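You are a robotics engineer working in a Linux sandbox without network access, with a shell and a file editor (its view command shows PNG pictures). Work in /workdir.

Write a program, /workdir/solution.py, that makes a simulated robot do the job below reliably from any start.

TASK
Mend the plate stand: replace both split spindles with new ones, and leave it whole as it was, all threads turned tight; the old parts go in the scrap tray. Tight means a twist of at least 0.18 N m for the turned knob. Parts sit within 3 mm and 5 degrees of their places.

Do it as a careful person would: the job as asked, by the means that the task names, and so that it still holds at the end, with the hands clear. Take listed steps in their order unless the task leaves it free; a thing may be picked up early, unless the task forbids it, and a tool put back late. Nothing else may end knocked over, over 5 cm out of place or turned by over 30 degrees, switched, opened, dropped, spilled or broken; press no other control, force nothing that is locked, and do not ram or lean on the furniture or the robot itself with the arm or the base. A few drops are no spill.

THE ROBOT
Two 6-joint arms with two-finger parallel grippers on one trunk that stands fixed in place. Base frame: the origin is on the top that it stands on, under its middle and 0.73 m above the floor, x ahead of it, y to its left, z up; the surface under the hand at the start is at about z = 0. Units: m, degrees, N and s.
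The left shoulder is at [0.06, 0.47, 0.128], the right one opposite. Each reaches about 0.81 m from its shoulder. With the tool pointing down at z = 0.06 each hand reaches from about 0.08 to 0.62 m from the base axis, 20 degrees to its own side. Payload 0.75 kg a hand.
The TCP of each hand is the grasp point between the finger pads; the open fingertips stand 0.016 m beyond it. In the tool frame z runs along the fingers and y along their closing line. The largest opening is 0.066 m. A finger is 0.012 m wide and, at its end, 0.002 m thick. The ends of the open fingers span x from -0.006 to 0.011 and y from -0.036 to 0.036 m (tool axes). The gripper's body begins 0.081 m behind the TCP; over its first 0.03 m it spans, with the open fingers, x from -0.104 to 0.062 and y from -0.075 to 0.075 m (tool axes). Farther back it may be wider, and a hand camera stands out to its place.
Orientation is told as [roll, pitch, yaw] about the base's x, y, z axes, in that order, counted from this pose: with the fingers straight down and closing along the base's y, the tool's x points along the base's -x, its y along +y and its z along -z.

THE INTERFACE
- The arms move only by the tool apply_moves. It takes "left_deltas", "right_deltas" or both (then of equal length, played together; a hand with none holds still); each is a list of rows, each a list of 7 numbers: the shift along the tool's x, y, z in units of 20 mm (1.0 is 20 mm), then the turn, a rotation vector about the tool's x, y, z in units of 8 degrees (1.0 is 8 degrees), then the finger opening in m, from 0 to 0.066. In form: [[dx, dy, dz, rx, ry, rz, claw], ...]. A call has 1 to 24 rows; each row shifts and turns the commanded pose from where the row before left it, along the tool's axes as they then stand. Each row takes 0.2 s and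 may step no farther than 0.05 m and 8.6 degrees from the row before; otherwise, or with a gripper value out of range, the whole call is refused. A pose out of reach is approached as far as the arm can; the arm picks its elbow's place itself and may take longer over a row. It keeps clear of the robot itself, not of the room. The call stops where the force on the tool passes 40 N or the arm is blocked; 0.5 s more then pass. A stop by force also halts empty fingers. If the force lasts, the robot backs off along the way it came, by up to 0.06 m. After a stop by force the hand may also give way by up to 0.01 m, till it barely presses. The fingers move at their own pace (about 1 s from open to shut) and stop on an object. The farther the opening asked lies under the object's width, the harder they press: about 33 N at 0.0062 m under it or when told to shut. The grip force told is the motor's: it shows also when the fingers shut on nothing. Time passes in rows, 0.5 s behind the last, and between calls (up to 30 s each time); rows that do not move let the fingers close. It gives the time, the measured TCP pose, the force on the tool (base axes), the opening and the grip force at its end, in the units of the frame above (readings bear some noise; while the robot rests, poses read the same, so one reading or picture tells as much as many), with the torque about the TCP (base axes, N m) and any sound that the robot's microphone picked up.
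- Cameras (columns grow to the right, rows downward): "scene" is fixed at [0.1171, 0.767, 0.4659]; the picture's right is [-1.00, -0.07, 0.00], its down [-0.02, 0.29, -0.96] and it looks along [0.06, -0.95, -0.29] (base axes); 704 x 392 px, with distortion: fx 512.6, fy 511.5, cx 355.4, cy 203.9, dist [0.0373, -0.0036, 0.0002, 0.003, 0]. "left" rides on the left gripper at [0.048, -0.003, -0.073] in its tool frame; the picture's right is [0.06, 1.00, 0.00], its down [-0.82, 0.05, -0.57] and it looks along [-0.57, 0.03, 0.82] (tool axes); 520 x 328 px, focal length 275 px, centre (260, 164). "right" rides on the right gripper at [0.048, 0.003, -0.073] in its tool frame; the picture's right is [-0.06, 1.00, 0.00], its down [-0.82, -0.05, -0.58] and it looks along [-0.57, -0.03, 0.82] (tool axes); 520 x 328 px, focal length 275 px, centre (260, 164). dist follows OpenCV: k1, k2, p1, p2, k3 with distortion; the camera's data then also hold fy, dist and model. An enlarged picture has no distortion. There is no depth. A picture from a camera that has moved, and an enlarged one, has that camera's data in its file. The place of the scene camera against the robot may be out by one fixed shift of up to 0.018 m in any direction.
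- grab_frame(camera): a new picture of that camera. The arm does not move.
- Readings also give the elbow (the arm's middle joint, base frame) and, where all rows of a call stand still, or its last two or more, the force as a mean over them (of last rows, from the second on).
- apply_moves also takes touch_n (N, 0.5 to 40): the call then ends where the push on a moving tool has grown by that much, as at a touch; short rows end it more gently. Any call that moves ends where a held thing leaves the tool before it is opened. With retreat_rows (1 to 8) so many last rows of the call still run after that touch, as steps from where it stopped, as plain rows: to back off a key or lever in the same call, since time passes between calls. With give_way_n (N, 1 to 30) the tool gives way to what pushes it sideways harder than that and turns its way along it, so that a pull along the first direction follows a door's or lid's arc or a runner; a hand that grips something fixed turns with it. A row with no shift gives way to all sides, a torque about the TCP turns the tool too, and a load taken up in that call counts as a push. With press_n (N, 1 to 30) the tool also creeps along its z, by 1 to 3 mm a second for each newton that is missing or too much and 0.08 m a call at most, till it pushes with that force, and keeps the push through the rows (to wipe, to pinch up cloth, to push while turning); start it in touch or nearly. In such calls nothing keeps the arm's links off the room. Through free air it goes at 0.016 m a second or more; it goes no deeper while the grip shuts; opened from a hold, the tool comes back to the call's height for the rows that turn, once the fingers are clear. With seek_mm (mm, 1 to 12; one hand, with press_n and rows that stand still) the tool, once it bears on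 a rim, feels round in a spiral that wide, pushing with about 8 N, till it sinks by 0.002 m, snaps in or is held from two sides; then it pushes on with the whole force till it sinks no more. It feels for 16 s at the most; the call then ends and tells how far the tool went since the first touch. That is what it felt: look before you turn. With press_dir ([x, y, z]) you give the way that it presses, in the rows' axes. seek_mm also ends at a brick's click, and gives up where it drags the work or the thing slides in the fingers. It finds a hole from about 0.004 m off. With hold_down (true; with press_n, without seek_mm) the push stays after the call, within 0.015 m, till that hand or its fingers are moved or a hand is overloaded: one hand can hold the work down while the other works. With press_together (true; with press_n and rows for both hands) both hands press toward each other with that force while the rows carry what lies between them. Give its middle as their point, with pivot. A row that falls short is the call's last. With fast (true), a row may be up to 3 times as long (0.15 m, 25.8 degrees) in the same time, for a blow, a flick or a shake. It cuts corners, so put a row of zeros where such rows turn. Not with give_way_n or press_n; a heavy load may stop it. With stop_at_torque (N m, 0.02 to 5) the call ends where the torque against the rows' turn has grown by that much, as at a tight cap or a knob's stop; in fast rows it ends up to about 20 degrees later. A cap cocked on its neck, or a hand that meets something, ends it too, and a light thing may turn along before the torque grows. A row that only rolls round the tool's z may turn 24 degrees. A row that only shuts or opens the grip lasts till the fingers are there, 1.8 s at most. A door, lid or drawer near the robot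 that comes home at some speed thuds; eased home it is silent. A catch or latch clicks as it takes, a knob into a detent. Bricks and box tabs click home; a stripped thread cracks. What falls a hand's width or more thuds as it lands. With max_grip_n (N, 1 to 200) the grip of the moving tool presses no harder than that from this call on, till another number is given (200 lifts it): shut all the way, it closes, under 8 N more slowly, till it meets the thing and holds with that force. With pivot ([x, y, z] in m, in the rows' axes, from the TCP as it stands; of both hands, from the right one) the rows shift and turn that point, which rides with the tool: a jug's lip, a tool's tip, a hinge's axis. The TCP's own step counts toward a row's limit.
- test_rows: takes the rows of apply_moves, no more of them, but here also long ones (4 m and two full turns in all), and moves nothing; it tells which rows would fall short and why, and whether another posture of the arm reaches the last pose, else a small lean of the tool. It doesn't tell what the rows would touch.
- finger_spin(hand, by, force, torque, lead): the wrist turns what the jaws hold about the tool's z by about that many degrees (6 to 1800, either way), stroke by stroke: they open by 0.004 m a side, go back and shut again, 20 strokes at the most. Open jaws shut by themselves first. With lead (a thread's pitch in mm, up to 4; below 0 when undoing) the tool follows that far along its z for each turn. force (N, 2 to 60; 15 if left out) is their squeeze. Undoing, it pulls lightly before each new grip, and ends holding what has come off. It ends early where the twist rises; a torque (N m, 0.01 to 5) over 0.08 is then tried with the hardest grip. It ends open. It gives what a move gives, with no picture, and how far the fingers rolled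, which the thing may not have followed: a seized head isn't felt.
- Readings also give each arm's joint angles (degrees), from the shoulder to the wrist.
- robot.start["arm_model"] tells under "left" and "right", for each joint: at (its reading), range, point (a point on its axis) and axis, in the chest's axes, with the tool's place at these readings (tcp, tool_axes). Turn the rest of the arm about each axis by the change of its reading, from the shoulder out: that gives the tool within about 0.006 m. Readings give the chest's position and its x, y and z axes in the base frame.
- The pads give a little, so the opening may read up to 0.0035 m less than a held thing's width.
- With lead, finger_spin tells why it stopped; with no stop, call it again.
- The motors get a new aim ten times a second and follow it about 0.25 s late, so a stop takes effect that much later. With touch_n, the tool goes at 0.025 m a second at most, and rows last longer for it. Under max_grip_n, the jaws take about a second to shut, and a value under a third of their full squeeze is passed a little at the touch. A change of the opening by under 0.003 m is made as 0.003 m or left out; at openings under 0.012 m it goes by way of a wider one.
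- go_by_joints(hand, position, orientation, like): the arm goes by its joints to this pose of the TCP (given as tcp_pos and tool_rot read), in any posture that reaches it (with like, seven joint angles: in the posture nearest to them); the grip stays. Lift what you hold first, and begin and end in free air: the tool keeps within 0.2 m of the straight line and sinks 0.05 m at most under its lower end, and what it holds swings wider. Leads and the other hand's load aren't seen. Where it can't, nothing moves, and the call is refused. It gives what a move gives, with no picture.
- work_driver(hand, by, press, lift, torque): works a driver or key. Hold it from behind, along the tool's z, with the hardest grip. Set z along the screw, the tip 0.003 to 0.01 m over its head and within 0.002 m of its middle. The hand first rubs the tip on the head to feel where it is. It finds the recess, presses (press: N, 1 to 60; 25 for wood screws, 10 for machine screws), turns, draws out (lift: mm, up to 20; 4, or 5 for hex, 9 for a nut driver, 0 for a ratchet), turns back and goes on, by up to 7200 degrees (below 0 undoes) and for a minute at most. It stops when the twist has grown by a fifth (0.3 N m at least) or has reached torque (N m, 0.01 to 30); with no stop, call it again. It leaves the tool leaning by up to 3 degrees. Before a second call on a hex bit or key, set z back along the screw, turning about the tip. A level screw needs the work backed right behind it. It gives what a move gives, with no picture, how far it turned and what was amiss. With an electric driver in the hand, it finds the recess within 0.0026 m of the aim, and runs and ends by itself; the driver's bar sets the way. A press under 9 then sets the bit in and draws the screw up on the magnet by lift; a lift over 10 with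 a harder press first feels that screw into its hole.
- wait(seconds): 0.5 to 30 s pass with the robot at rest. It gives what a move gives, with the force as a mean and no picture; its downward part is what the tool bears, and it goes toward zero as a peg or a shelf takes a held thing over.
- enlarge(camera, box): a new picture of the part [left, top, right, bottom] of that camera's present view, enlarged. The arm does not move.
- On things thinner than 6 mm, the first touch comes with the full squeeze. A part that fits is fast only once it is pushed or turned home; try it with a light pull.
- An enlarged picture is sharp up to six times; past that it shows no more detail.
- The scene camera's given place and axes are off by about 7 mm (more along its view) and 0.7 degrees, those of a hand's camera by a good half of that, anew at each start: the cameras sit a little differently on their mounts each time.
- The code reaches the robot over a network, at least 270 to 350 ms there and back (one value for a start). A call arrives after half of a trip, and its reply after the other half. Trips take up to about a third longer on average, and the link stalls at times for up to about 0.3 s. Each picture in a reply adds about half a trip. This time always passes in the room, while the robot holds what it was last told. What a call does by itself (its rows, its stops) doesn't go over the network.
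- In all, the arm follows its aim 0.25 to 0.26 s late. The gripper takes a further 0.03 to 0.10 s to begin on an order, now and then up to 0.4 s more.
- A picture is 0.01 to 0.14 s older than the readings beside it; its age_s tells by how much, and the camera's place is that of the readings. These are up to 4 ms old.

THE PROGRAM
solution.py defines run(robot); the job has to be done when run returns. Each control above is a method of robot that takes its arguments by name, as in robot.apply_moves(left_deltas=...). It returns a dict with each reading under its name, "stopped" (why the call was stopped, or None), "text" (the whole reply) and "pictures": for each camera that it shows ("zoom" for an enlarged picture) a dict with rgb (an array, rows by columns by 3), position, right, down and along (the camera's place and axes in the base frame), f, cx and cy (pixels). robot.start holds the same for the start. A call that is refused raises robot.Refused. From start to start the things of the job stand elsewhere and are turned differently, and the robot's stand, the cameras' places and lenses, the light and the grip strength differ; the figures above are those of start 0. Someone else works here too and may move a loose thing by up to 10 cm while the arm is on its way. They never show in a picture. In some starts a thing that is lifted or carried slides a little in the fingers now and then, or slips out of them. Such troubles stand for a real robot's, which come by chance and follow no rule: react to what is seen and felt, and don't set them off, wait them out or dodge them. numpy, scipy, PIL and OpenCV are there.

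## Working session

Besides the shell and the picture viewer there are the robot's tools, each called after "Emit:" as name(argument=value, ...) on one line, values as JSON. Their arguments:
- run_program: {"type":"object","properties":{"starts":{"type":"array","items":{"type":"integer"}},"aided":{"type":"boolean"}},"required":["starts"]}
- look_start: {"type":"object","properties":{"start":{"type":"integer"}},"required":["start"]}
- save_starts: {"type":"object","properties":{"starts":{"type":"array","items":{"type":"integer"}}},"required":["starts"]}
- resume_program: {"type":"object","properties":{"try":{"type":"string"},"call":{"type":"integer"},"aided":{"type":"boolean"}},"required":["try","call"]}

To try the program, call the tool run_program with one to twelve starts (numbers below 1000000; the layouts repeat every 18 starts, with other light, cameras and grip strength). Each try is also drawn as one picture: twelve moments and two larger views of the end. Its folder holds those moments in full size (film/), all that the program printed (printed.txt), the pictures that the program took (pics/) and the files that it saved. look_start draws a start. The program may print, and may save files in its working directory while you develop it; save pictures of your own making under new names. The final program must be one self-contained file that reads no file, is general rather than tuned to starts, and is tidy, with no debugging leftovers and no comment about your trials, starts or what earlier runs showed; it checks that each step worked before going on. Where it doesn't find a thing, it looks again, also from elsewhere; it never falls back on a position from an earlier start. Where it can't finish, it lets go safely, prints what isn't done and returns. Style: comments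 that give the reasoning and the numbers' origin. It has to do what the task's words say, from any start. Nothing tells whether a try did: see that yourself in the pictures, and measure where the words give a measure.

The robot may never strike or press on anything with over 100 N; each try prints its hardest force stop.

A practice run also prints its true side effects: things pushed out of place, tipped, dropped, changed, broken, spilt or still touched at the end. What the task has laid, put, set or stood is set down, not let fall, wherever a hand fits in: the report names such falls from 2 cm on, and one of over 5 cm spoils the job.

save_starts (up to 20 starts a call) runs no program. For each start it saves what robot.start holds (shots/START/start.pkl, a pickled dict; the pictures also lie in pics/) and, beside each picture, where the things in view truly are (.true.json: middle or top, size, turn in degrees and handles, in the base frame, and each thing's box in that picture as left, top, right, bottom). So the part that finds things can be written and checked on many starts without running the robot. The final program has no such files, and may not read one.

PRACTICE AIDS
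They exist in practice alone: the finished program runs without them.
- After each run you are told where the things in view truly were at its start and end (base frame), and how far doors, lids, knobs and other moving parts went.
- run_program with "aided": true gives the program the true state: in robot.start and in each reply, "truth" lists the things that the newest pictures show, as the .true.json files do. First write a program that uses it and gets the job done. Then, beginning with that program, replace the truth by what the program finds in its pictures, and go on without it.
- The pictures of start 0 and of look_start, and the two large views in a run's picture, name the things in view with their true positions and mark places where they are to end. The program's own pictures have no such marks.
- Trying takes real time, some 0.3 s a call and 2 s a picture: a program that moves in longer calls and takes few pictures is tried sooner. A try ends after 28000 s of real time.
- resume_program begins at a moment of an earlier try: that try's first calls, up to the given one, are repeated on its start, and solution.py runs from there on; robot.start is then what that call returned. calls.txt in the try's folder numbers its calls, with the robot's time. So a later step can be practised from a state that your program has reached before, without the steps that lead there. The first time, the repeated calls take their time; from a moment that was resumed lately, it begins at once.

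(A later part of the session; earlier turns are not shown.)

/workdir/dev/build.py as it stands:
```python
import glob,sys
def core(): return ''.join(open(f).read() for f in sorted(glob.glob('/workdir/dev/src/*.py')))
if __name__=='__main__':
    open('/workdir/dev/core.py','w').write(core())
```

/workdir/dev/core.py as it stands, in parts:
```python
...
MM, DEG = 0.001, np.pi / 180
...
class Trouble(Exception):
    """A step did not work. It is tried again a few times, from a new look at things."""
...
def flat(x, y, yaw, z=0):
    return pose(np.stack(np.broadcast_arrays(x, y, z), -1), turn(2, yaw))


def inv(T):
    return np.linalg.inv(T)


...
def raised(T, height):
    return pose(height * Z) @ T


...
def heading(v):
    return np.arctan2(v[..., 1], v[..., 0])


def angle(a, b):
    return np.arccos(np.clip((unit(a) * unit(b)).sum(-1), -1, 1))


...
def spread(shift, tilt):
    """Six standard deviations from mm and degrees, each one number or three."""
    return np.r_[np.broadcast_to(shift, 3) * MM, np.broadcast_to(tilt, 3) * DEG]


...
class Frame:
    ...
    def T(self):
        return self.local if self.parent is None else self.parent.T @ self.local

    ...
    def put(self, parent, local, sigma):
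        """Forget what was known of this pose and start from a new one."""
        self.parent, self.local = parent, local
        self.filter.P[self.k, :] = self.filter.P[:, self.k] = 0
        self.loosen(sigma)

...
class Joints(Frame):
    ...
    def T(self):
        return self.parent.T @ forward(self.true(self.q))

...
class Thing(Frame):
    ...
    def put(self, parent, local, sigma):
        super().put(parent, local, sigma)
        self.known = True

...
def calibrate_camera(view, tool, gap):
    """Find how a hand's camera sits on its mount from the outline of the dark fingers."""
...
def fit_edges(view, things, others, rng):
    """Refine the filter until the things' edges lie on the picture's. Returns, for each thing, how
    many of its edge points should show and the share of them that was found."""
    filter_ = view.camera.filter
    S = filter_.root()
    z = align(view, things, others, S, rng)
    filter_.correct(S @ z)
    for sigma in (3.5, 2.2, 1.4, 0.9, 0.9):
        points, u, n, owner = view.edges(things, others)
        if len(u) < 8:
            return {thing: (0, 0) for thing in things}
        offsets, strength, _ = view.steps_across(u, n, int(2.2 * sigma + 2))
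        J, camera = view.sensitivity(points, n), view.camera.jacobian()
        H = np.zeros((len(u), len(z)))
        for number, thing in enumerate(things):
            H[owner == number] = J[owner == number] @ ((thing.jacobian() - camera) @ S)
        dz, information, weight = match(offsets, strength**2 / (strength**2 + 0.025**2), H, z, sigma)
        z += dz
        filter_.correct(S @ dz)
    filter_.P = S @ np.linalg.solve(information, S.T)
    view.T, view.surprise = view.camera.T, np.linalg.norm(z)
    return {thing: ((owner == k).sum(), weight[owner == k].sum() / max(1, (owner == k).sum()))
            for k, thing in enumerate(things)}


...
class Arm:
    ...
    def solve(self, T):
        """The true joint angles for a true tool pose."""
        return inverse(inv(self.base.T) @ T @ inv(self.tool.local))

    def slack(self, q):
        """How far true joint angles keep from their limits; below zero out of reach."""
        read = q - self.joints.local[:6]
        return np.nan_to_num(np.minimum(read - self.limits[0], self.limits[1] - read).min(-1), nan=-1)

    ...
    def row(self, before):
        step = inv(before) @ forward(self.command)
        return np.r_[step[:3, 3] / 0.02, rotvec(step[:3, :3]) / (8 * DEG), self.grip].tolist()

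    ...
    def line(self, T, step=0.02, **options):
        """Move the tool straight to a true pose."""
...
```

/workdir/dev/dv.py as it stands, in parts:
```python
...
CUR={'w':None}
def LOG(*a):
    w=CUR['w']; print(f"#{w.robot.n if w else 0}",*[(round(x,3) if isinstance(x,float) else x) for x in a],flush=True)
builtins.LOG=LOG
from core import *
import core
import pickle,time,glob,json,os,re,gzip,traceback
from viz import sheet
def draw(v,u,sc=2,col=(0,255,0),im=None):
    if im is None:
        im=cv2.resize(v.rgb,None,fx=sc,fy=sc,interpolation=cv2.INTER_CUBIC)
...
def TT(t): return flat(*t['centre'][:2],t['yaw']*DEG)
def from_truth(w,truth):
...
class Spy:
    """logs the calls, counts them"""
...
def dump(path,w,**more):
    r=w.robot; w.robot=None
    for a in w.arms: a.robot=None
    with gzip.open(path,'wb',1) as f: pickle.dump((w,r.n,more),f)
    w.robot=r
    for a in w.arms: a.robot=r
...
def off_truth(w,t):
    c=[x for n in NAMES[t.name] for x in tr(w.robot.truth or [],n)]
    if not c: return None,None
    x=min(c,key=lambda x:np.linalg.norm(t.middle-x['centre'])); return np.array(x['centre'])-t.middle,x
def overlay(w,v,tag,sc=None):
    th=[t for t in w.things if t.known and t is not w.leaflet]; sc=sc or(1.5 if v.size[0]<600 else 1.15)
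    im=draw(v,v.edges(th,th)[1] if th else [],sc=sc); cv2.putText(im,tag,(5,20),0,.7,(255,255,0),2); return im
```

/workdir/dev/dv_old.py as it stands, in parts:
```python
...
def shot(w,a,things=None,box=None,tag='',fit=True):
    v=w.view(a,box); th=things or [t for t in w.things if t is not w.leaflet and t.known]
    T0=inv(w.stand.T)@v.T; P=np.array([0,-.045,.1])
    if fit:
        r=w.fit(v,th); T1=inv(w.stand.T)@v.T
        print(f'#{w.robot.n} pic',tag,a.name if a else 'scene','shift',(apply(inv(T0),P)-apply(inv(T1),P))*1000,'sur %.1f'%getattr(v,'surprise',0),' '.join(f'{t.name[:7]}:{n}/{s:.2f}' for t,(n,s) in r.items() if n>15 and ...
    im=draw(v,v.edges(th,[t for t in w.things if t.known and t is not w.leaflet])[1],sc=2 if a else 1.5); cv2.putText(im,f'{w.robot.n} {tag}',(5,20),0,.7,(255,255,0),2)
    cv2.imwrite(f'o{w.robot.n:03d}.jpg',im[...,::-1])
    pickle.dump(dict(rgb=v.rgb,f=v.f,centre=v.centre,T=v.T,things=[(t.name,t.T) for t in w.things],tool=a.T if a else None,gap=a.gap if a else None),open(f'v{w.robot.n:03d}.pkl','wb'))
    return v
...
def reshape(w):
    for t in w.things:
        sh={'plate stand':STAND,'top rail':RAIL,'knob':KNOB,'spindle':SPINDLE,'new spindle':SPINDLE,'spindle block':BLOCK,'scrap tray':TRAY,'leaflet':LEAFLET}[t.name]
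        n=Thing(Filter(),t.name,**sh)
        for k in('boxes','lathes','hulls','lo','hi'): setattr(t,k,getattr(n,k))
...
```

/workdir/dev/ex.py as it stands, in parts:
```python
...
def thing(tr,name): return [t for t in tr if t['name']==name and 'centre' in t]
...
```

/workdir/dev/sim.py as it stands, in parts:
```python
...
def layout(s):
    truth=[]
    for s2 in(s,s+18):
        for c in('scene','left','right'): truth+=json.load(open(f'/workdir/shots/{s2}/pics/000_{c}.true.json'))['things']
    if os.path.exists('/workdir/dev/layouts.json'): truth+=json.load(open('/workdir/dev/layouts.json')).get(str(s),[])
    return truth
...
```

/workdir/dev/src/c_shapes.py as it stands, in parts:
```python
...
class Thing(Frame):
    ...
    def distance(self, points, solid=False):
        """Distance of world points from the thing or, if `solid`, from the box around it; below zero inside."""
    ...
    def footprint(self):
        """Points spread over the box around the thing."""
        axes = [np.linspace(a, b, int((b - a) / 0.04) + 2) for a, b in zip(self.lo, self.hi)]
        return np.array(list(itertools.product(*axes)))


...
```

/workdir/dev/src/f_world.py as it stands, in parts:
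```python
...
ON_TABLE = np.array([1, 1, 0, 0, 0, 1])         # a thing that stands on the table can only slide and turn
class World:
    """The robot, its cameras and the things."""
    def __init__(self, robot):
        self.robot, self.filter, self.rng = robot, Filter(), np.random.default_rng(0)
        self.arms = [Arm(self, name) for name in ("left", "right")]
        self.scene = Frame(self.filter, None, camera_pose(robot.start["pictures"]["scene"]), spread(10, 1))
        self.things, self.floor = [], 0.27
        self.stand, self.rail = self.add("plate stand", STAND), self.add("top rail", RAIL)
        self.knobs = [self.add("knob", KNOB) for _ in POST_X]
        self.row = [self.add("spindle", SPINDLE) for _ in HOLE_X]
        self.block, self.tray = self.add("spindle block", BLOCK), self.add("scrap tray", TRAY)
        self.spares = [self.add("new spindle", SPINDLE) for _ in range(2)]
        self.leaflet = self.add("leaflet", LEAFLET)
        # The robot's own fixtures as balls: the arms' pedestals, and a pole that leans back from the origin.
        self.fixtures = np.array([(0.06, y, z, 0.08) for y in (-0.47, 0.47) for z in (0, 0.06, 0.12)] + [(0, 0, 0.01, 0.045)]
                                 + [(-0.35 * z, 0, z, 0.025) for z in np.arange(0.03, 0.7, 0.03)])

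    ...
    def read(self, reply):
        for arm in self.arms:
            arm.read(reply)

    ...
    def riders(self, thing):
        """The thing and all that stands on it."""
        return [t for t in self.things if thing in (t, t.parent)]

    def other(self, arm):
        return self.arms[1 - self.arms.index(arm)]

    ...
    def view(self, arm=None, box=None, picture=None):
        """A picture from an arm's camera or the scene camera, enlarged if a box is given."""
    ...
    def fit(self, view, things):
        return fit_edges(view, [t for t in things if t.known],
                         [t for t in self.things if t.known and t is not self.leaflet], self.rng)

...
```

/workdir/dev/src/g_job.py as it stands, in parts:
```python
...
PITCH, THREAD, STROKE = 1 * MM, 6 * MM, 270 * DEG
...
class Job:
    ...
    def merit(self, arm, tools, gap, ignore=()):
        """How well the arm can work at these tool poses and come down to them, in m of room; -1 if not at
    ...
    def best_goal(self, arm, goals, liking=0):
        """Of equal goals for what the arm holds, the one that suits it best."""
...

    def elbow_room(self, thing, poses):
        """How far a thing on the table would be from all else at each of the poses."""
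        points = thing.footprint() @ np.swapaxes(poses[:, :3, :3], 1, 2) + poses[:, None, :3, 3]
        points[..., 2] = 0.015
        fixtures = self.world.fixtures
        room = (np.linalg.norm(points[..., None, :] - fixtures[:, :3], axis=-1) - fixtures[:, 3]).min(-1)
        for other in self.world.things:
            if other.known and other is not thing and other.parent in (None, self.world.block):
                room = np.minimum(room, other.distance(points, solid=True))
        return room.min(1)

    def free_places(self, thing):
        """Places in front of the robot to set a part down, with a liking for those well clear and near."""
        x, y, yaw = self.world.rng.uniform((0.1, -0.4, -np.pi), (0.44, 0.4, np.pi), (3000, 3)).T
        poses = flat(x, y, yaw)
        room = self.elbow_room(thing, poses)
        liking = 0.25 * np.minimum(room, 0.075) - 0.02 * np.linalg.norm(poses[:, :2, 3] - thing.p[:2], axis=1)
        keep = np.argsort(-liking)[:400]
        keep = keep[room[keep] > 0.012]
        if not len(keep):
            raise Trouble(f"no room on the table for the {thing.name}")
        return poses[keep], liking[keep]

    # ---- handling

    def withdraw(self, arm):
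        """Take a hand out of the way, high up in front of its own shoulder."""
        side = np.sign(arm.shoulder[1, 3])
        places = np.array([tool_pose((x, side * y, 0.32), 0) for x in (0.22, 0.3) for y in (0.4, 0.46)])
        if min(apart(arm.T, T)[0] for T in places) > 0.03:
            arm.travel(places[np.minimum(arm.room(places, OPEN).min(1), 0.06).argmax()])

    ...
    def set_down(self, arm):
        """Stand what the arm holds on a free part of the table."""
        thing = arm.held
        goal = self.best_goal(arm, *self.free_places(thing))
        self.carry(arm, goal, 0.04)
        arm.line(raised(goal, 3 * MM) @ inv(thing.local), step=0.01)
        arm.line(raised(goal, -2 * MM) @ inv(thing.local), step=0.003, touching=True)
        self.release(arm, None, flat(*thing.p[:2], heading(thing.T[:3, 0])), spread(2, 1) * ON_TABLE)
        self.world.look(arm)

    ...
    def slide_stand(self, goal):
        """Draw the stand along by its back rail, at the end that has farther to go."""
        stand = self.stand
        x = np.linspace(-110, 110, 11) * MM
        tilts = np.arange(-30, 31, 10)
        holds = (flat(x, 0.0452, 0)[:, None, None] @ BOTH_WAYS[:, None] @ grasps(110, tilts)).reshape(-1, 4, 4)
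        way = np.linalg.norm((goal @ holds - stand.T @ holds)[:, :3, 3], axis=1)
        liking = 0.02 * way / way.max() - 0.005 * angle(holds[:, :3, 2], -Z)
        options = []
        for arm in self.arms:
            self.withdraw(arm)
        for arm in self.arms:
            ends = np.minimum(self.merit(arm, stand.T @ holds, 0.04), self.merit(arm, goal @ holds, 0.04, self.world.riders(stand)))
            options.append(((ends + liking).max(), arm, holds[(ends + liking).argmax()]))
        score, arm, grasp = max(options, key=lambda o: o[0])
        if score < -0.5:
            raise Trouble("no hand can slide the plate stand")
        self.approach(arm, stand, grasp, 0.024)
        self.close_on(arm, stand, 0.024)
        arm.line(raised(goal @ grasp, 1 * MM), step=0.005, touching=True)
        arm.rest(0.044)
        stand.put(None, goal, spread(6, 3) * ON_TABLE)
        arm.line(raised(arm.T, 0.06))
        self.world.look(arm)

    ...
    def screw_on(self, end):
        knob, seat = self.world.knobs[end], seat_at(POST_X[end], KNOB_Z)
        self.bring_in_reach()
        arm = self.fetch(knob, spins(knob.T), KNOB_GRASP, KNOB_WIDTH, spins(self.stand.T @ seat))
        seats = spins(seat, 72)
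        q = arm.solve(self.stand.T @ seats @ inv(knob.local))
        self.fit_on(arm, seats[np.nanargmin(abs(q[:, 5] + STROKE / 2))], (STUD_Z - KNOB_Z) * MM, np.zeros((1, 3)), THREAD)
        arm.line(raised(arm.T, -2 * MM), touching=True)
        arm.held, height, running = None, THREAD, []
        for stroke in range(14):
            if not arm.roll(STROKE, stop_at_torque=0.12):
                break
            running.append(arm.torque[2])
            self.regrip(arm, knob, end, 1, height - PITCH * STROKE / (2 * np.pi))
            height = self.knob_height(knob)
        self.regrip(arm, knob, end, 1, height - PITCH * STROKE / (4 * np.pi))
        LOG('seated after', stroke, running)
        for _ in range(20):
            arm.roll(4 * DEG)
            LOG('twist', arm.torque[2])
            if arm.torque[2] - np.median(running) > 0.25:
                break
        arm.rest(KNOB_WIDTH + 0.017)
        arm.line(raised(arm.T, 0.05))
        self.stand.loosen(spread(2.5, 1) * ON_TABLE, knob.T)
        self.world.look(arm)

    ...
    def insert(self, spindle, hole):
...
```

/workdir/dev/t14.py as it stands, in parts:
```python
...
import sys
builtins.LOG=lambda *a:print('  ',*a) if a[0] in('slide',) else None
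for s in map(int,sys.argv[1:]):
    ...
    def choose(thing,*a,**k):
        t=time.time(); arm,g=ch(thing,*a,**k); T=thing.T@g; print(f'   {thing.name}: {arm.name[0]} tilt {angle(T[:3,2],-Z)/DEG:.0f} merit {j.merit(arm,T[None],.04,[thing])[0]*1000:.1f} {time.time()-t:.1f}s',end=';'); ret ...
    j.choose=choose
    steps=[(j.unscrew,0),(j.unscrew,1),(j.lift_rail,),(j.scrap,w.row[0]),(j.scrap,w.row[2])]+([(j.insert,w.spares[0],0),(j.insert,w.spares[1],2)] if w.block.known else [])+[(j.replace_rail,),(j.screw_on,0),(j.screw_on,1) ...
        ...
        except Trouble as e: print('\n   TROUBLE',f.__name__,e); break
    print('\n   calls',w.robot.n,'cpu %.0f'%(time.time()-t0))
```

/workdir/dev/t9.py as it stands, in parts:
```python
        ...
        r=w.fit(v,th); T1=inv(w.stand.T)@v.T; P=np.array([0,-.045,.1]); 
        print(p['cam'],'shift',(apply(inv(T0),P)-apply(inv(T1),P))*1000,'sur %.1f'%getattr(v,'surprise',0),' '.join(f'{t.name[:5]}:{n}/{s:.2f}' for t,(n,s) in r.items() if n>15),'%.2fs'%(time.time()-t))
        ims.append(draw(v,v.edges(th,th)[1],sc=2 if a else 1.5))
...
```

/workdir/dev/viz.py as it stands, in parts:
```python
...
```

View /workdir/pics/s.jpg

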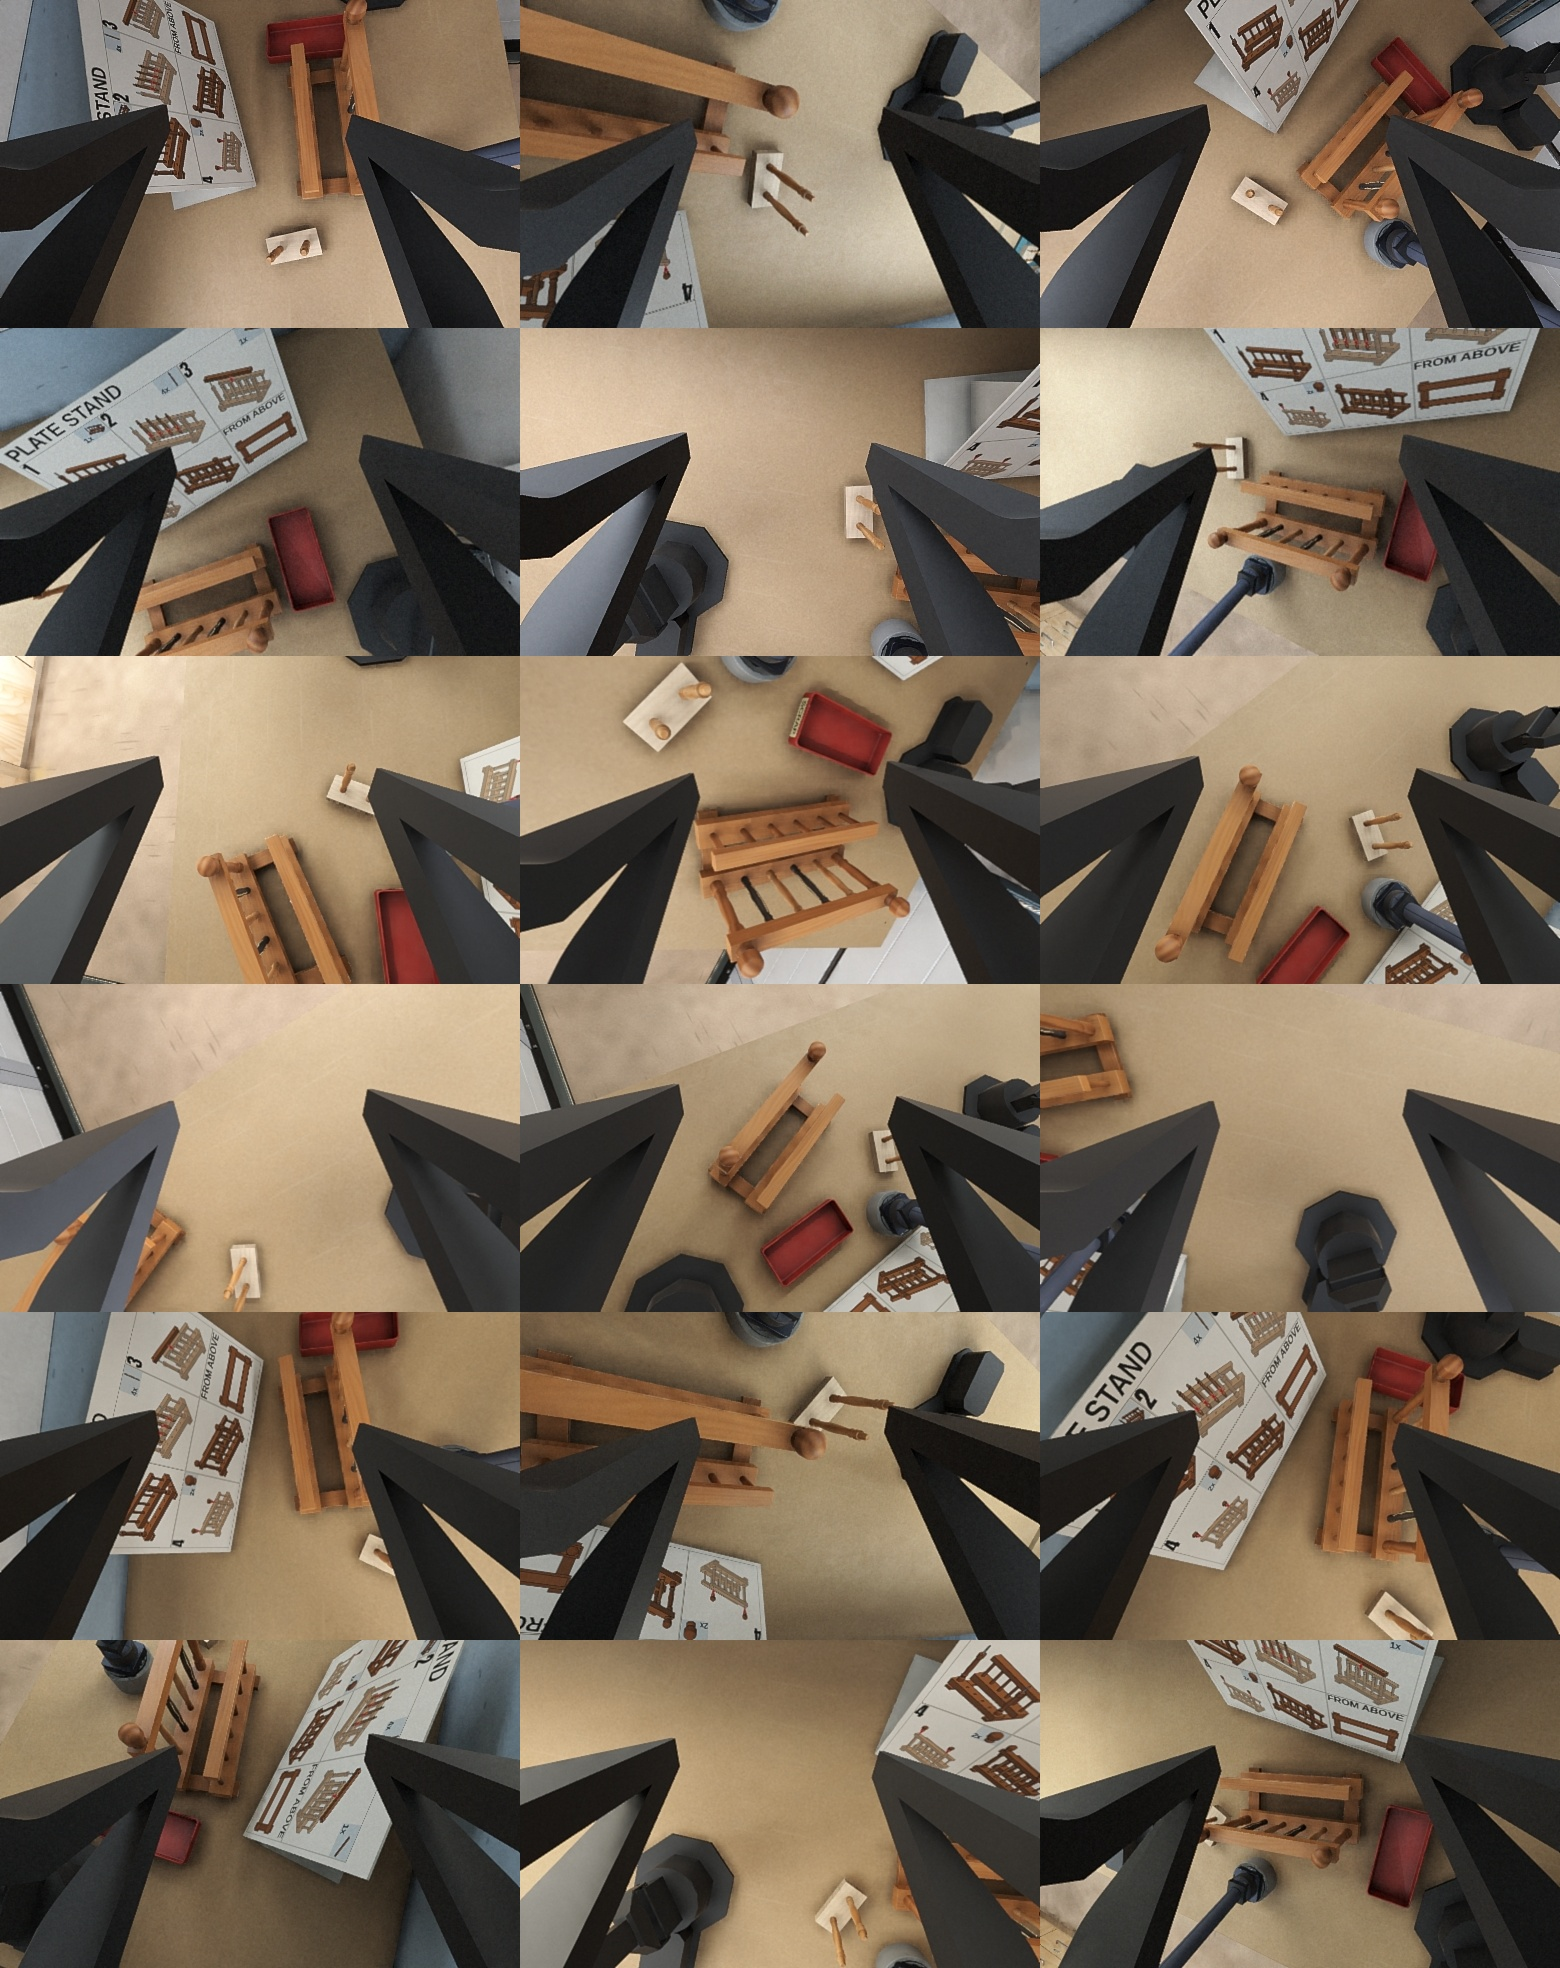

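```bash
cd /workdir/dev; sed -i 's/uniform((0.1, -0.4, -np.pi), (0.44, 0.4, np.pi)/uniform((0.1, -0.38, -np.pi), (0.38, 0.38, np.pi)/' src/g_job.py; python3 - <<'EOF'
p='src/f_world.py'; s=open(p).read()
s=s.replace("[(0.06, y, z, 0.08) for y in (-0.47, 0.47) for z in (0, 0.06, 0.12)]","[(0.06, y, z, 0.11 - z / 4) for y in (-0.47, 0.47) for z in (0, 0.06, 0.12)]")
open(p,'w').write(s)
EOF
python3 build.py; cat > aided.py <<'EOF'
from dv import *
from sim import layout
def look(w,arm=None,box=None):
    v=w.view(arm,box); n=w.robot.n
    dump(f'v{n:04d}.gz',w,view=v,arm=w.arms.index(arm) if arm else None,truth=w.robot.truth)
    for t in w.known:
        if t.parent is None and t is not w.leaflet:
            d,x=off_truth(w,t)
            if d is not None and .012<np.linalg.norm(d)<.13 and x['tilt']<10:
                LOG('MOVED',t.name,d*1000,x['yaw'],heading(t.T[:3,0])/DEG); t.put(None,TT(x),spread(2,1)*ON_TABLE)
    r=w.fit(v,[t for t in w.things if t is not w.leaflet])
    bad=' '.join(f'{t.name[:7]}:{n}/{s:.2f}' for t,(n,s) in r.items() if n>20 and s<.66)
    if bad: LOG('pic',arm.name if arm else 'scene','sur %.1f'%getattr(v,'surprise',0),bad)
    cv2.imwrite(f'o{n:04d}.jpg',overlay(w,v,str(n))[...,::-1])
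    return r
World.look=look
def begin(robot):
    w=World(Spy(robot)); CUR['w']=w; st=robot.start; from_truth(w,st['truth']); from_truth(w,layout(int(os.getcwd().split('start')[-1])%18)); w.floor=0
    for a in w.arms: calibrate_camera(w.view(a,picture=st['pictures'][a.name]),a.tool,a.gap)
    for a in(None,*w.arms): w.look(a)
    return w
def steps(w,first=0,last=99):
    j=Job(w)
    S=[(j.unscrew,0),(j.unscrew,1),(j.lift_rail,),(j.scrap,w.row[0]),(j.scrap,w.row[2]),(j.insert,w.spares[0],0),(j.insert,w.spares[1],2),(j.replace_rail,),(j.screw_on,0),(j.screw_on,1)]
    end='DONE'
    for i,(f,*a) in list(enumerate(S))[first:last]:
        dump(f'step{i}.gz',w); LOG('STEP',i,f.__name__)
        try: f(*a)
        except Exception as e:
            end=f'FAILED {i} {f.__name__} {e!r}'; traceback.print_exc(limit=-3); dump('fail.gz',w); break
    else:
        for a in w.arms: j.withdraw(a)
    LOG(end)
    log=open('log.txt','w')
EOF
python3 - <<'EOF'
# send the chatter to a file; keep printed.txt short
p='/workdir/dev/dv.py'; s=open(p).read()
s=s.replace("builtins.LOG=LOG","""builtins.LOG=LOG
def quiet():
    import sys
    sys.stdout=sys.stderr=open('log.txt','w',buffering=1)
def say(*a):
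    import sys
    print(*a); print(*a,file=sys.__stdout__,flush=True)""")
open(p,'w').write(s)
p='/workdir/dev/aided.py'; s=open(p).read()
s=s.replace("    LOG(end)\n    log=open('log.txt','w')\n","    say(w.robot.n,end)\n")
open(p,'w').write(s)
EOF
cat > ../solution.py <<'EOF'
import sys; sys.path.insert(0,'/workdir/dev')
from aided import *
def run(robot):
    quiet(); steps(begin(robot))
EOF
```

```text
(no output)
```

Emit:
run_program(starts=[1,4,5,14], aided=true)

```text
start 1: the program ran to its end; ended at 38 s after 17 calls; force stops 0; side effects: plates base is still touched; picture: runs/039_start1/film.png
truly, at the start (base frame, m): plate stand middle [0.205, -0.039, 0.094], turned -61.0 degrees; top rail middle [0.165, -0.06, 0.166], turned -61.0 degrees; spindle middle [0.231, 0.182, 0.082], turned -87.0 degrees; spindle middle [0.154, -0.04, 0.096], turned -61.0 degrees; spindle middle [0.283, 0.185, 0.082], turned 13.0 degrees; spindle middle [0.2, -0.122, 0.096], turned -61.0 degrees; turned knob middle [0.108, 0.043, 0.193], turned -61.0 degrees; turned knob middle [0.223, -0.164, 0.193], turned -61.0 degrees; split spindle middle [0.131, 0.001, 0.096], turned -61.0 degrees; split spindle middle [0.177, -0.081, 0.096], turned -61.0 degrees; scrap tray top [0.16, -0.255, 0.004], turned -90.0 degrees; spindle block middle [0.257, 0.184, 0.011], turned -87.0 degrees; plate stand leaflet middle [0.501, -0.002, 0.133], turned -98.0 degrees; scrap tray middle [0.16, -0.255, 0.015], turned -90.0 degrees
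truly, at the end (base frame, m): plate stand middle [0.205, -0.038, 0.094], turned -61.0 degrees; top rail middle [0.166, -0.06, 0.166], turned -61.0 degrees; spindle middle [0.231, 0.182, 0.082], turned -87.0 degrees; spindle middle [0.154, -0.04, 0.096], turned -61.0 degrees; spindle middle [0.283, 0.185, 0.082], turned 13.0 degrees; spindle middle [0.2, -0.122, 0.096], turned -61.0 degrees; turned knob middle [0.108, 0.043, 0.193], turned -61.0 degrees; turned knob middle [0.223, -0.163, 0.193], turned -61.0 degrees; split spindle middle [0.131, 0.001, 0.096], turned -61.0 degrees; split spindle middle [0.177, -0.081, 0.096], turned -61.0 degrees; scrap tray top [0.16, -0.255, 0.004], turned -90.0 degrees; spindle block middle [0.257, 0.184, 0.011], turned -87.0 degrees; plate stand leaflet middle [0.501, -0.002, 0.133], turned -98.0 degrees; scrap tray middle [0.16, -0.255, 0.015], turned -90.0 degrees
17 FAILED 0 unscrew Trouble('the left hand cannot reach that far')

start 4: the program ran to its end; ended at 1128 s after 591 calls; force stops 0; side effects: none; picture: runs/039_start4/film.png
truly, at the start (base frame, m): plate stand middle [0.358, -0.033, 0.094], turned -80.0 degrees; top rail middle [0.313, -0.041, 0.166], turned -80.0 degrees; spindle middle [0.142, 0.185, 0.082], turned -112.0 degrees; spindle middle [0.309, -0.018, 0.096], turned -80.0 degrees; spindle middle [0.191, 0.165, 0.082], turned -12.0 degrees; spindle middle [0.326, -0.11, 0.096], turned -80.0 degrees; turned knob middle [0.293, 0.076, 0.193], turned -80.0 degrees; turned knob middle [0.334, -0.157, 0.193], turned -80.0 degrees; split spindle middle [0.301, 0.029, 0.096], turned -80.0 degrees; split spindle middle [0.317, -0.064, 0.096], turned -80.0 degrees; scrap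 tray top [0.26, -0.255, 0.004], turned -90.0 degrees; spindle block middle [0.167, 0.175, 0.011], turned -112.0 degrees; scrap tray middle [0.26, -0.255, 0.015], turned -90.0 degrees; plate stand leaflet middle [0.599, 0.035, 0.133], turned -82.0 degrees
truly, at the end (base frame, m): plate stand middle [0.352, -0.016, 0.094], turned -88.0 degrees; top rail middle [0.306, -0.018, 0.166], turned -88.0 degrees; spindle middle [0.303, 0.053, 0.096], turned 55.0 degrees; spindle middle [0.306, 0.006, 0.096], turned -87.0 degrees; spindle middle [0.308, -0.041, 0.096], turned 23.0 degrees; spindle middle [0.31, -0.088, 0.096], turned -88.0 degrees; turned knob middle [0.302, 0.101, 0.193], turned 28.0 degrees; turned knob middle [0.311, -0.135, 0.193], turned -115.0 degrees; split spindle middle [0.258, -0.265, 0.011], turned 88.0 degrees; split spindle middle [0.256, -0.23, 0.011], turned -82.0 degrees; scrap tray top [0.26, -0.255, 0.004], turned -90.0 degrees; scrap tray middle [0.26, -0.255, 0.015], turned -90.0 degrees; spindle block middle [0.167, 0.174, 0.011], turned -111.0 degrees
591 DONE

start 5: the program ran to its end; ended at 288 s after 146 calls; force stops 0; side effects: plates knob1 is still touched; picture: runs/039_start5/film.png
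truly, at the start (base frame, m): plate stand middle [0.266, 0.159, 0.094], turned 113.0 degrees; top rail middle [0.308, 0.177, 0.166], turned 113.0 degrees; spindle middle [0.151, -0.084, 0.082], turned 66.0 degrees; spindle middle [0.317, 0.155, 0.096], turned 113.0 degrees; spindle middle [0.103, -0.063, 0.082], turned 166.0 degrees; spindle middle [0.28, 0.241, 0.096], turned 113.0 degrees; turned knob middle [0.355, 0.068, 0.193], turned 113.0 degrees; turned knob middle [0.261, 0.285, 0.193], turned 113.0 degrees; split spindle middle [0.336, 0.112, 0.096], turned 113.0 degrees; split spindle middle [0.298, 0.198, 0.096], turned 113.0 degrees; scrap tray middle [0.053, 0.198, 0.015], turned 4.0 degrees
truly, at the end (base frame, m): plate stand middle [0.265, 0.161, 0.094], turned 113.0 degrees; top rail middle [0.307, 0.178, 0.166], turned 113.0 degrees; spindle middle [0.151, -0.084, 0.082], turned 66.0 degrees; spindle middle [0.316, 0.157, 0.096], turned 113.0 degrees; spindle middle [0.103, -0.063, 0.082], turned 166.0 degrees; spindle middle [0.279, 0.243, 0.096], turned 113.0 degrees; turned knob middle [0.375, 0.345, 0.017], turned 153.0 degrees; turned knob middle [0.261, 0.286, 0.221], turned -73.0 degrees; split spindle middle [0.334, 0.113, 0.096], turned 113.0 degrees; split spindle middle [0.298, 0.2, 0.096], turned 113.0 degrees; scrap tray middle [0.053, 0.198, 0.015], turned 4.0 degrees; spindle block middle [0.127, -0.074, 0.011], turned 66.0 degrees
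146 FAILED 1 unscrew Trouble('the left hand cannot take the knob where it has to go')

start 14: the program did not end by itself; ended at 4 s after 3 calls; force stops 0; side effects: none; picture: runs/039_start14/film.png
truly, at the start (base frame, m): plate stand middle [0.246, -0.075, 0.094], turned -139.0 degrees; top rail middle [0.217, -0.041, 0.166], turned -139.0 degrees; spindle middle [0.313, 0.133, 0.082], turned -97.0 degrees; spindle middle [0.234, -0.025, 0.096], turned -139.0 degrees; spindle middle [0.365, 0.127, 0.082], turned 3.0 degrees; spindle middle [0.163, -0.087, 0.096], turned -139.0 degrees; turned knob middle [0.306, 0.036, 0.193], turned -139.0 degrees; turned knob middle [0.127, -0.118, 0.193], turned -139.0 degrees; split spindle middle [0.27, 0.005, 0.096], turned -139.0 degrees; split spindle middle [0.199, -0.056, 0.096], turned -139.0 degrees; scrap tray top [0.31, -0.305, 0.004], turned -90.0 degrees; spindle block middle [0.339, 0.13, 0.011], turned -97.0 degrees; scrap tray middle [0.31, -0.305, 0.015], turned -90.0 degrees; plate stand leaflet middle [0.633, 0.001, 0.133], turned -81.0 degrees
truly, at the end (base frame, m): plate stand middle [0.246, -0.075, 0.094], turned -139.0 degrees; top rail middle [0.217, -0.041, 0.166], turned -139.0 degrees; spindle middle [0.313, 0.133, 0.082], turned -97.0 degrees; spindle middle [0.234, -0.025, 0.096], turned -139.0 degrees; spindle middle [0.365, 0.127, 0.082], turned 3.0 degrees; spindle middle [0.163, -0.087, 0.096], turned -139.0 degrees; turned knob middle [0.306, 0.036, 0.193], turned -139.0 degrees; turned knob middle [0.127, -0.118, 0.193], turned -139.0 degrees; split spindle middle [0.27, 0.005, 0.096], turned -139.0 degrees; split spindle middle [0.199, -0.056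, 0.096], turned -139.0 degrees; scrap tray top [0.31, -0.305, 0.004], turned -90.0 degrees; spindle block middle [0.339, 0.13, 0.011], turned -97.0 degrees; scrap tray middle [0.31, -0.305, 0.015], turned -90.0 degrees; plate stand leaflet middle [0.633, 0.001, 0.133], turned -81.0 degrees
```

```bash
cd /workdir; for s in 1 14; do echo == $s; tail -12 runs/039_start$s/log.txt | cut -c1-220; done; tail -3 runs/039_start14/printed.txt; echo == 4; cut -c1-170 runs/039_start4/log.txt | grep -v twist | head -150; dmesg 2>/dev/null | tail -3
```

```text
== 1
#3 slide 0.036 0.014 -17.914 0.078 0.078
Traceback (most recent call last):
  File "/workdir/dev/core.py", line 1308, in bring_in_reach
    self.slide_stand(poses[cost.argmin()])
    ~~~~~~~~~~~~~~~~^^^^^^^^^^^^^^^^^^^^^^
  File "/workdir/dev/core.py", line 1289, in slide_stand
    arm.line(raised(goal @ grasp, 1 * MM), step=0.005, touching=True)
    ~~~~~~~~^^^^^^^^^^^^^^^^^^^^^^^^^^^^^^^^^^^^^^^^^^^^^^^^^^^^^^^^^
  File "/workdir/dev/core.py", line 809, in line
    raise Trouble(f"the {self.name} hand cannot reach that far")
core.Trouble: the left hand cannot reach that far
17 FAILED 0 unscrew Trouble('the left hand cannot reach that far')
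== 14
#3 STEP 0 unscrew
== 4
#3 pic right sur 2.6 spindle:35/0.64
#3 STEP 0 unscrew
#20 regrip 1.426 [ 0.43  2.07 -1.41] 0.05
#26 regrip 2.307 [0.77 0.3  0.63] 0.09
#31 regrip 2.998 [ 0.97 -0.14  0.63] 0.03
#36 regrip 3.803 [0.74 1.02 0.56] 0.07
#42 regrip 4.534 [0.91 0.57 0.09] 0.07
#47 regrip 5.219 [0.55 0.09 0.24] 0.11
#52 regrip 5.993 [ 0.64  0.45 -1.13] 0.1
#57 regrip 6.742 [-0.53  0.4  -2.34] 0.03
#63 regrip 6.519 [ 1.07 -0.24  1.67] 0.04
#78 STEP 1 unscrew
#94 regrip 1.956 [-1.43  0.13 -1.94] 0.03
#100 regrip 2.788 [0.56 0.77 0.29] 0.03
#106 regrip 3.469 [-0.69  0.42 -0.68] 0.07
#111 regrip 4.118 [ 0.    0.74 -0.74] 0.08
#116 regrip 4.943 [ 0.04  0.31 -0.88] 0.07
#121 regrip 5.718 [-0.53 -0.33 -0.9 ] 0.06
#126 regrip 6.315 [-0.62  0.04  0.14] 0.05
#131 regrip 6.74 [-0.1   0.76  0.22] 0.05
#136 regrip 6.689 [0.31 0.93 1.04] 0.05
#153 STEP 2 lift_rail
#158 pic right sur 1.5 knob:26/0.50
#161 pic right sur 1.5 knob:29/0.46
#173 STEP 3 scrap
#179 pic right sur 2.5 spindle:27/0.59 spindle:67/0.66
#193 STEP 4 scrap
#213 STEP 5 insert
#232 pic left sur 2.0 spindle:64/0.56
#240 pic left sur 2.3 spindle:41/0.61
#249 land 0 [-0.98  0.26 17.17] [ 0.3   0.16 14.48]
#250 down [-0.34  0.98  7.43]
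#253 seen [-0.13  0.63  5.96]
#257 push [-0.09  0.42  0.22] False
#259 STEP 6 insert
#295 land 0 [ 0.56 -0.87 18.53] [ 0.81 -0.93 15.34]
#296 down [ 2.31 -3.65 13.94]
#310 land 1 [ 0.76 -0.22 17.33] [-0.63  1.2   9.41]
#311 down [-0.32  1.42  4.4 ]
#314 pic left sur 1.7 spindle:32/0.49
#314 seen [-0.58 -0.55  4.33]
#318 pic left sur 1.6 spindle:30/0.57
#318 push [-0.75 -0.23  3.11] True
#327 pic left sur 1.8 spindle:32/0.55
#327 push [ 0.07 -0.52  0.48] False
#329 STEP 7 replace_rail
#366 land 0 [-0.82 -1.83 32.26 -0.49 -1.77 33.89] [ 0.62 -0.59 31.03  0.81 -0.56 31.33]
#367 down [ 0.24 -1.16 26.1   0.01 -1.2  26.23]
#370 seen [ 0.38 -0.91 25.9   0.73 -0.85 26.48]
#374 push [ 0.43 -0.35 18.51  0.23 -0.38 18.04] False
#378 push [-0.93 -0.75  5.37 -0.58 -0.69  5.97] False
#382 push [-1.12 -0.07  0.82 -0.84 -0.02  0.91] False
#384 STEP 8 screw_on
#415 land 0 [-0.01 -0.32 14.05] [ 0.25 -0.43 12.44]
#416 down [-0.35  0.32  6.86]
#419 seen [0.02 0.88 6.91]
#424 regrip 6.106 [-1.32 -0.93  0.58] -0.04
#430 regrip 5.629 [-1.81 -1.46  1.88] -0.09
#437 regrip 4.778 [-2.55 -0.78  2.74] -0.05
#444 regrip 4.127 [-0.94 -0.32  1.08] 0.0
#450 regrip 3.335 [-0.79 -0.64  1.36] -0.12
#456 regrip 2.535 [-0.4  -1.4   2.02] -0.04
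#462 regrip 1.879 [-1.78 -0.41  0.97] -0.08
#468 regrip 0.832 [-0.56 -0.05  1.88] -0.08
   #470 907.3 left {'stop_at_torque': 0.12} [0.3065, 0.1051, 0.1971] F [3.0, -2.7, 2.7] [-0.05, -0.07, -0.13] gap 0.027 32.9 ['stopped in row 3 (left hand): the torque gr
#473 regrip 0.514 [2.36 0.14 1.66] -0.07
#477 seated after 8 [np.float64(0.12), np.float64(0.14), np.float64(0.14), np.float64(0.11), np.float64(0.1), np.float64(0.06), np.float64(0.09), np.float64(0.17)]
#482 STEP 9 screw_on
#518 land 0 [-0.04  0.35 14.67] [-0.99  0.79 11.8 ]
#519 down [-0.39  0.78  7.74]
#522 seen [-0.17  0.56  7.84]
#527 regrip 6.017 [0.65 0.77 0.44] -0.04
#532 regrip 5.566 [-0.02  0.05  1.23] -0.04
#537 regrip 4.95 [0.48 0.39 2.29] -0.08
#544 regrip 4.249 [0.96 1.21 1.74] -0.07
#551 regrip 3.651 [ 0.35 -0.6  -0.25] -0.05
#556 regrip 2.913 [0.73 1.56 1.26] -0.06
#563 regrip 2.147 [ 1.45 -0.5   1.01] -0.1
#569 regrip 1.391 [ 0.04 -0.35  1.36] -0.06
   #571 1092.2 right {'stop_at_torque': 0.12} [0.3234, -0.1486, 0.2005] F [-0.7, -3.6, 0.0] [-0.03, 0.12, -0.25] gap 0.0245 32.9 ['stopped in row 4 (right hand): the torq
#574 regrip 1.153 [ 4.44 -2.    1.77] -0.06
#578 seated after 8 [np.float64(0.11), np.float64(0.09), np.float64(0.11), np.float64(0.1), np.float64(0.1), np.float64(0.09), np.float64(0.08), np.float64(0.07)]
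591 DONE
```

```bash
cd /workdir; ls -l --time-style=full-iso runs/039_start4/{step0.gz,step9.gz,film.png} | awk '{print $7,$9}'; grep -E "twist" runs/039_start4/log.txt | tr '\n' ' '; cat > dev/track.py <<'EOF'
import sys,json,glob,numpy as np
run=glob.glob(f'/workdir/runs/{sys.argv[1]}')[0]; name=sys.argv[2]; thr=float(sys.argv[3]) if len(sys.argv)>3 else 3
last=[]
for l in open(run+'/truth.jsonl'):
    n,T=json.loads(l)
    for t in T:
        if t[0]==name:
            c=np.array(t[1])*1000
            if not any(np.linalg.norm(c-p)<thr and (abs(t[2]-y)<thr/2 or 'knob' in name or 'spindle' in name[-7:]) and abs(t[3]-ti)<5 for p,y,ti in last[-(1 if name in('plate stand','top rail','scrap tray','spindle block') else 6):]):
                print(f'#{n}',c.round().astype(int).tolist(),t[2],t[3] or '',end='; '); last.append((c,t[2],t[3]))
print()
EOF
echo; python3 dev/track.py 039_start4 'plate stand' 3; cd dev; /usr/bin/time -v python3 t14.py 14 2>&1 | grep -E "Maximum res|slide|TROUB|calls"
```

```text
00:00:00.000000000 runs/039_start4/film.png
21:20:16.351779054 runs/039_start4/step0.gz
21:46:33.463708228 runs/039_start4/step9.gz
#478 twist 0.41 #579 twist 0.29 #580 twist 0.24 #581 twist 0.16 #582 twist 0.24 #583 twist 0.44 
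#1 [358, -33, 94] -80.0 ; #66 [357, -30, 94] -80.0 ; #427 [357, -27, 94] -81.0 ; #440 [357, -24, 94] -81.0 ; #447 [357, -19, 94] -82.0 ; #459 [357, -15, 95] -82.0 ; #470 [357, -13, 94] -84.0 ; #548 [356, -15, 94] -86.0 ; #571 [352, -15, 94] -88.0 ; 
```

```bash
cd /workdir/dev; python3 - <<'EOF'
p='src/g_job.py'; s=open(p).read()
a=s.index("    def elbow_room("); b=s.index("    # ---- handling")
s=s[:a]+'''    def elbow_room(self, thing, poses):
        """How far a thing on the table would be from all else at each of the poses."""
        world, cell = self.world, 0.005
        grid = np.mgrid[-30:150, -120:120, 3:4].reshape(3, -1).T * cell
        room = np.min([np.linalg.norm(grid - ball[:3], axis=1) - ball[3] for ball in world.fixtures if ball[2] < 0.1]
                      + [other.distance(grid, solid=True) for other in world.known
                         if other is not thing and other.parent is None], 0).reshape(180, 240)
        spots = np.round((thing.footprint() @ np.swapaxes(poses[:, :2, :2], 1, 2) + poses[:, None, :2, 3]) / cell).astype(int)
        return room[np.clip(spots[..., 0] + 30, 0, 179), np.clip(spots[..., 1] + 120, 0, 239)].min(1)

    def free_places(self, thing, arm=None):
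        """Places in front of the robot to set a part down, with a liking for those well clear and near.
        If an arm holds the part, only those within its reach."""
        x, y, yaw = self.world.rng.uniform((0.1, -0.38, -np.pi), (0.38, 0.38, np.pi), (4000, 3)).T
        poses = flat(x, y, yaw)
        if arm:
            poses = poses[arm.slack(arm.solve(poses @ inv(thing.local))) > 2 * DEG]
        room = self.elbow_room(thing, poses)
        liking = 0.25 * np.minimum(room, 0.075) - 0.02 * np.linalg.norm(poses[:, :2, 3] - thing.p[:2], axis=1)
        keep = np.argsort(-liking)[:400]
        keep = keep[room[keep] > 0.012]
        if not len(keep):
            raise Trouble(f"no room on the table for the {thing.name}")
        return poses[keep], liking[keep]

'''+s[b:]
s=s.replace("goal = self.best_goal(arm, *self.free_places(thing))","goal = self.best_goal(arm, *self.free_places(thing, arm))")
s=s.replace('''            ends = np.minimum(self.merit(arm, stand.T @ holds, 0.04), self.merit(arm, goal @ holds, 0.04, self.world.riders(stand)))
''','''            ends = np.minimum(self.merit(arm, stand.T @ holds, 0.04), self.merit(arm, goal @ holds, 0.04, self.world.riders(stand)))
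            ends[abs(arm.solve(stand.T @ holds) - arm.solve(goal @ holds))[:, 5] > np.pi] = -1        # the wrist would wrap
''')
s=s.replace('''        arm.line(raised(arm.T, -2 * MM), touching=True)
        arm.held, height, running = None, THREAD, []
        for stroke in range(14):
''','''        arm.held, height, running = None, THREAD, []
        for stroke in range(14):
            arm.line(raised(arm.T, -2 * MM), touching=True)
''')
s=s.replace('''        LOG('seated after', stroke, running)
''','''        LOG('seated after', stroke, np.array(running))
        arm.line(raised(arm.T, -2 * MM), touching=True)
''')
open(p,'w').write(s)
p='src/c_shapes.py'; s=open(p).read()
s=s.replace('''        """Points spread over the box around the thing."""
        axes = [np.linspace(a, b, int((b - a) / 0.04) + 2) for a, b in zip(self.lo, self.hi)]''','''        """Points (x, y) spread over the rectangle that the thing stands on."""
        axes = [np.linspace(a, b, int((b - a) / 0.03) + 2) for a, b in zip(self.lo[:2], self.hi[:2])]''')
open(p,'w').write(s)
p='t14.py'; s=open(p).read()
s=s.replace("'cpu %.0f'%(time.time()-t0))","'cpu %.0f'%(time.time()-t0),'rss',resource.getrusage(0).ru_maxrss//1000)").replace("import sys","import sys,resource").replace("j.choose=choose","j.choose=choose; w.floor=0").replace("{thing.name}: {arm.name[0]} tilt {angle(T[:3,2],-Z)/DEG:.0f} merit {j.merit(arm,T[None],.04,[thing])[0]*1000:.1f} {time.time()-t:.1f}s","{thing.name[:5]} {arm.name[0]} {angle(T[:3,2],-Z)/DEG:.0f} m{j.merit(arm,T[None],a[-2],[thing])[0]*1000:.0f}").replace("print('  ',*a) if","print('  ',np.array(a[1:])*[1000,1000,1,1000,1000]) if")
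open(p,'w').write(s)
EOF
python3 build.py; (python3 t14.py 0 1 2 3 4 5 6 7 8 > /tmp/a.txt 2>&1 &  python3 t14.py 9 10 11 12 13 14 15 16 17 > /tmp/b.txt 2>&1; wait); cat /tmp/a.txt /tmp/b.txt | tr -s ' ' | tr '\n' ' ' | sed 's/layout/\nlayout/g'
```

```text
layout 0  top r r 0 m13; spind r 45 m10; spind r 50 m12; new s l 15 m14; new s r 40 m14; top r r 0 m11; knob l 0 m13; knob r 0 m13;  calls 369 cpu 14 rss 112 
layout 1  [ 38.87 11.97 -17.02 81.73 81.73]  top r r 0 m14; spind r 25 m13; spind r 45 m10; new s l 5 m14; new s l 20 m14; top r r 0 m11; knob l 0 m13; knob r 0 m13;  calls 379 cpu 15 rss 117 
layout 2  top r l 0 m11;  TROUBLE lift_rail the left hand cannot reach that place   calls 107 cpu 2 rss 117 
layout 3  [ 31.28 12.21 -12. 79.23 71.73]  top r l 30 m10;  TROUBLE scrap no hand can take the spindle where it has to go   calls 128 cpu 3 rss 122 
layout 4  top r r 0 m13; spind r 20 m14; spind r 50 m13; new s l 10 m14; new s l 25 m14; top r r 0 m11; knob l 0 m13; knob r 0 m13;  calls 358 cpu 13 rss 123 
layout 5   TROUBLE lift_rail no hand can take the top rail where it has to go   calls 104 cpu 2 rss 126 
layout 6  top r l 10 m12; spind r 20 m14; spind r 35 m12; new s l 5 m14; new s l 25 m14; top r l 10 m11; knob l 0 m13; knob r 0 m13;  calls 363 cpu 15 rss 127 
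layout 7  top r l 5 m12; spind r 20 m14; spind r 35 m12; new s l 20 m13; new s l 20 m14; top r l 5 m11; knob l 0 m13; knob r 0 m13;  calls 362 cpu 15 rss 127 
layout 8  top r l 15 m12;  TROUBLE scrap no hand can take the spindle where it has to go   calls 118 cpu 3 rss 128 
layout 9  top r l 30 m11;  TROUBLE scrap no hand can take the spindle where it has to go   calls 116 cpu 3 rss 106 
layout 10  top r l 0 m12; spind r 55 m12; spind r 55 m14; new s l 5 m14; new s l 20 m14; top r l 0 m11; knob l 0 m13; knob r 0 m13;  calls 358 cpu 13 rss 115 
layout 11  top r l 10 m12; spind r 50 m9; spind r 55 m14; new s l 10 m14; new s l 20 m14; top r l 10 m11; knob l 0 m13; knob r 0 m13;  calls 356 cpu 15 rss 120 
layout 12  [ 5.71 -5.99 -5.05 25.07 25.07]  top r l 30 m10; spind r 55 m11; spind r 50 m14; new s l 10 m14; new s r 55 m14; top r l 30 m12; knob l 0 m13; knob r 0 m13;  calls 370 cpu 15 rss 121 
layout 13  top r l 5 m12; spind r 50 m10; spind r 55 m13; new s l 0 m14; new s l 20 m14; top r l 5 m11; knob l 0 m13; knob r 0 m13;  calls 365 cpu 16 rss 121 
layout 14  [23.1 -1.07 5.46 50.21 49.08]  top r l 15 m12; spind r 40 m14; spind r 40 m14; new s l 15 m14; new s l 20 m14; top r l 15 m11; knob l 0 m13; knob r 0 m13;  calls 365 cpu 16 rss 124 
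layout 15  [10.72 3.63 4.67 35.24 27.74]  top r l 0 m13; spind r 50 m11; spind r 55 m14; new s l 0 m14; new s l 15 m14; top r l 0 m11; knob l 0 m13; knob r 0 m13;  calls 371 cpu 15 rss 127 
layout 16  [ 0.09 2.84 -5.73 29.44 24.26]  top r l 30 m9; spind r 50 m14; spind r 50 m14; new s l 15 m14; new s r 50 m14; top r l 30 m12; knob l 0 m13; knob r 0 m13;  calls 368 cpu 10 rss 128 
layout 17  [17.33 0.21 -7.51 36.22 34.91]  top r l 30 m10; spind r 45 m7; spind r 45 m5; new s l 30 m14; new s l 25 m14; top r l 30 m12; knob l 0 m13; knob r 0 m13;  calls 370 cpu 10 rss 130 
```

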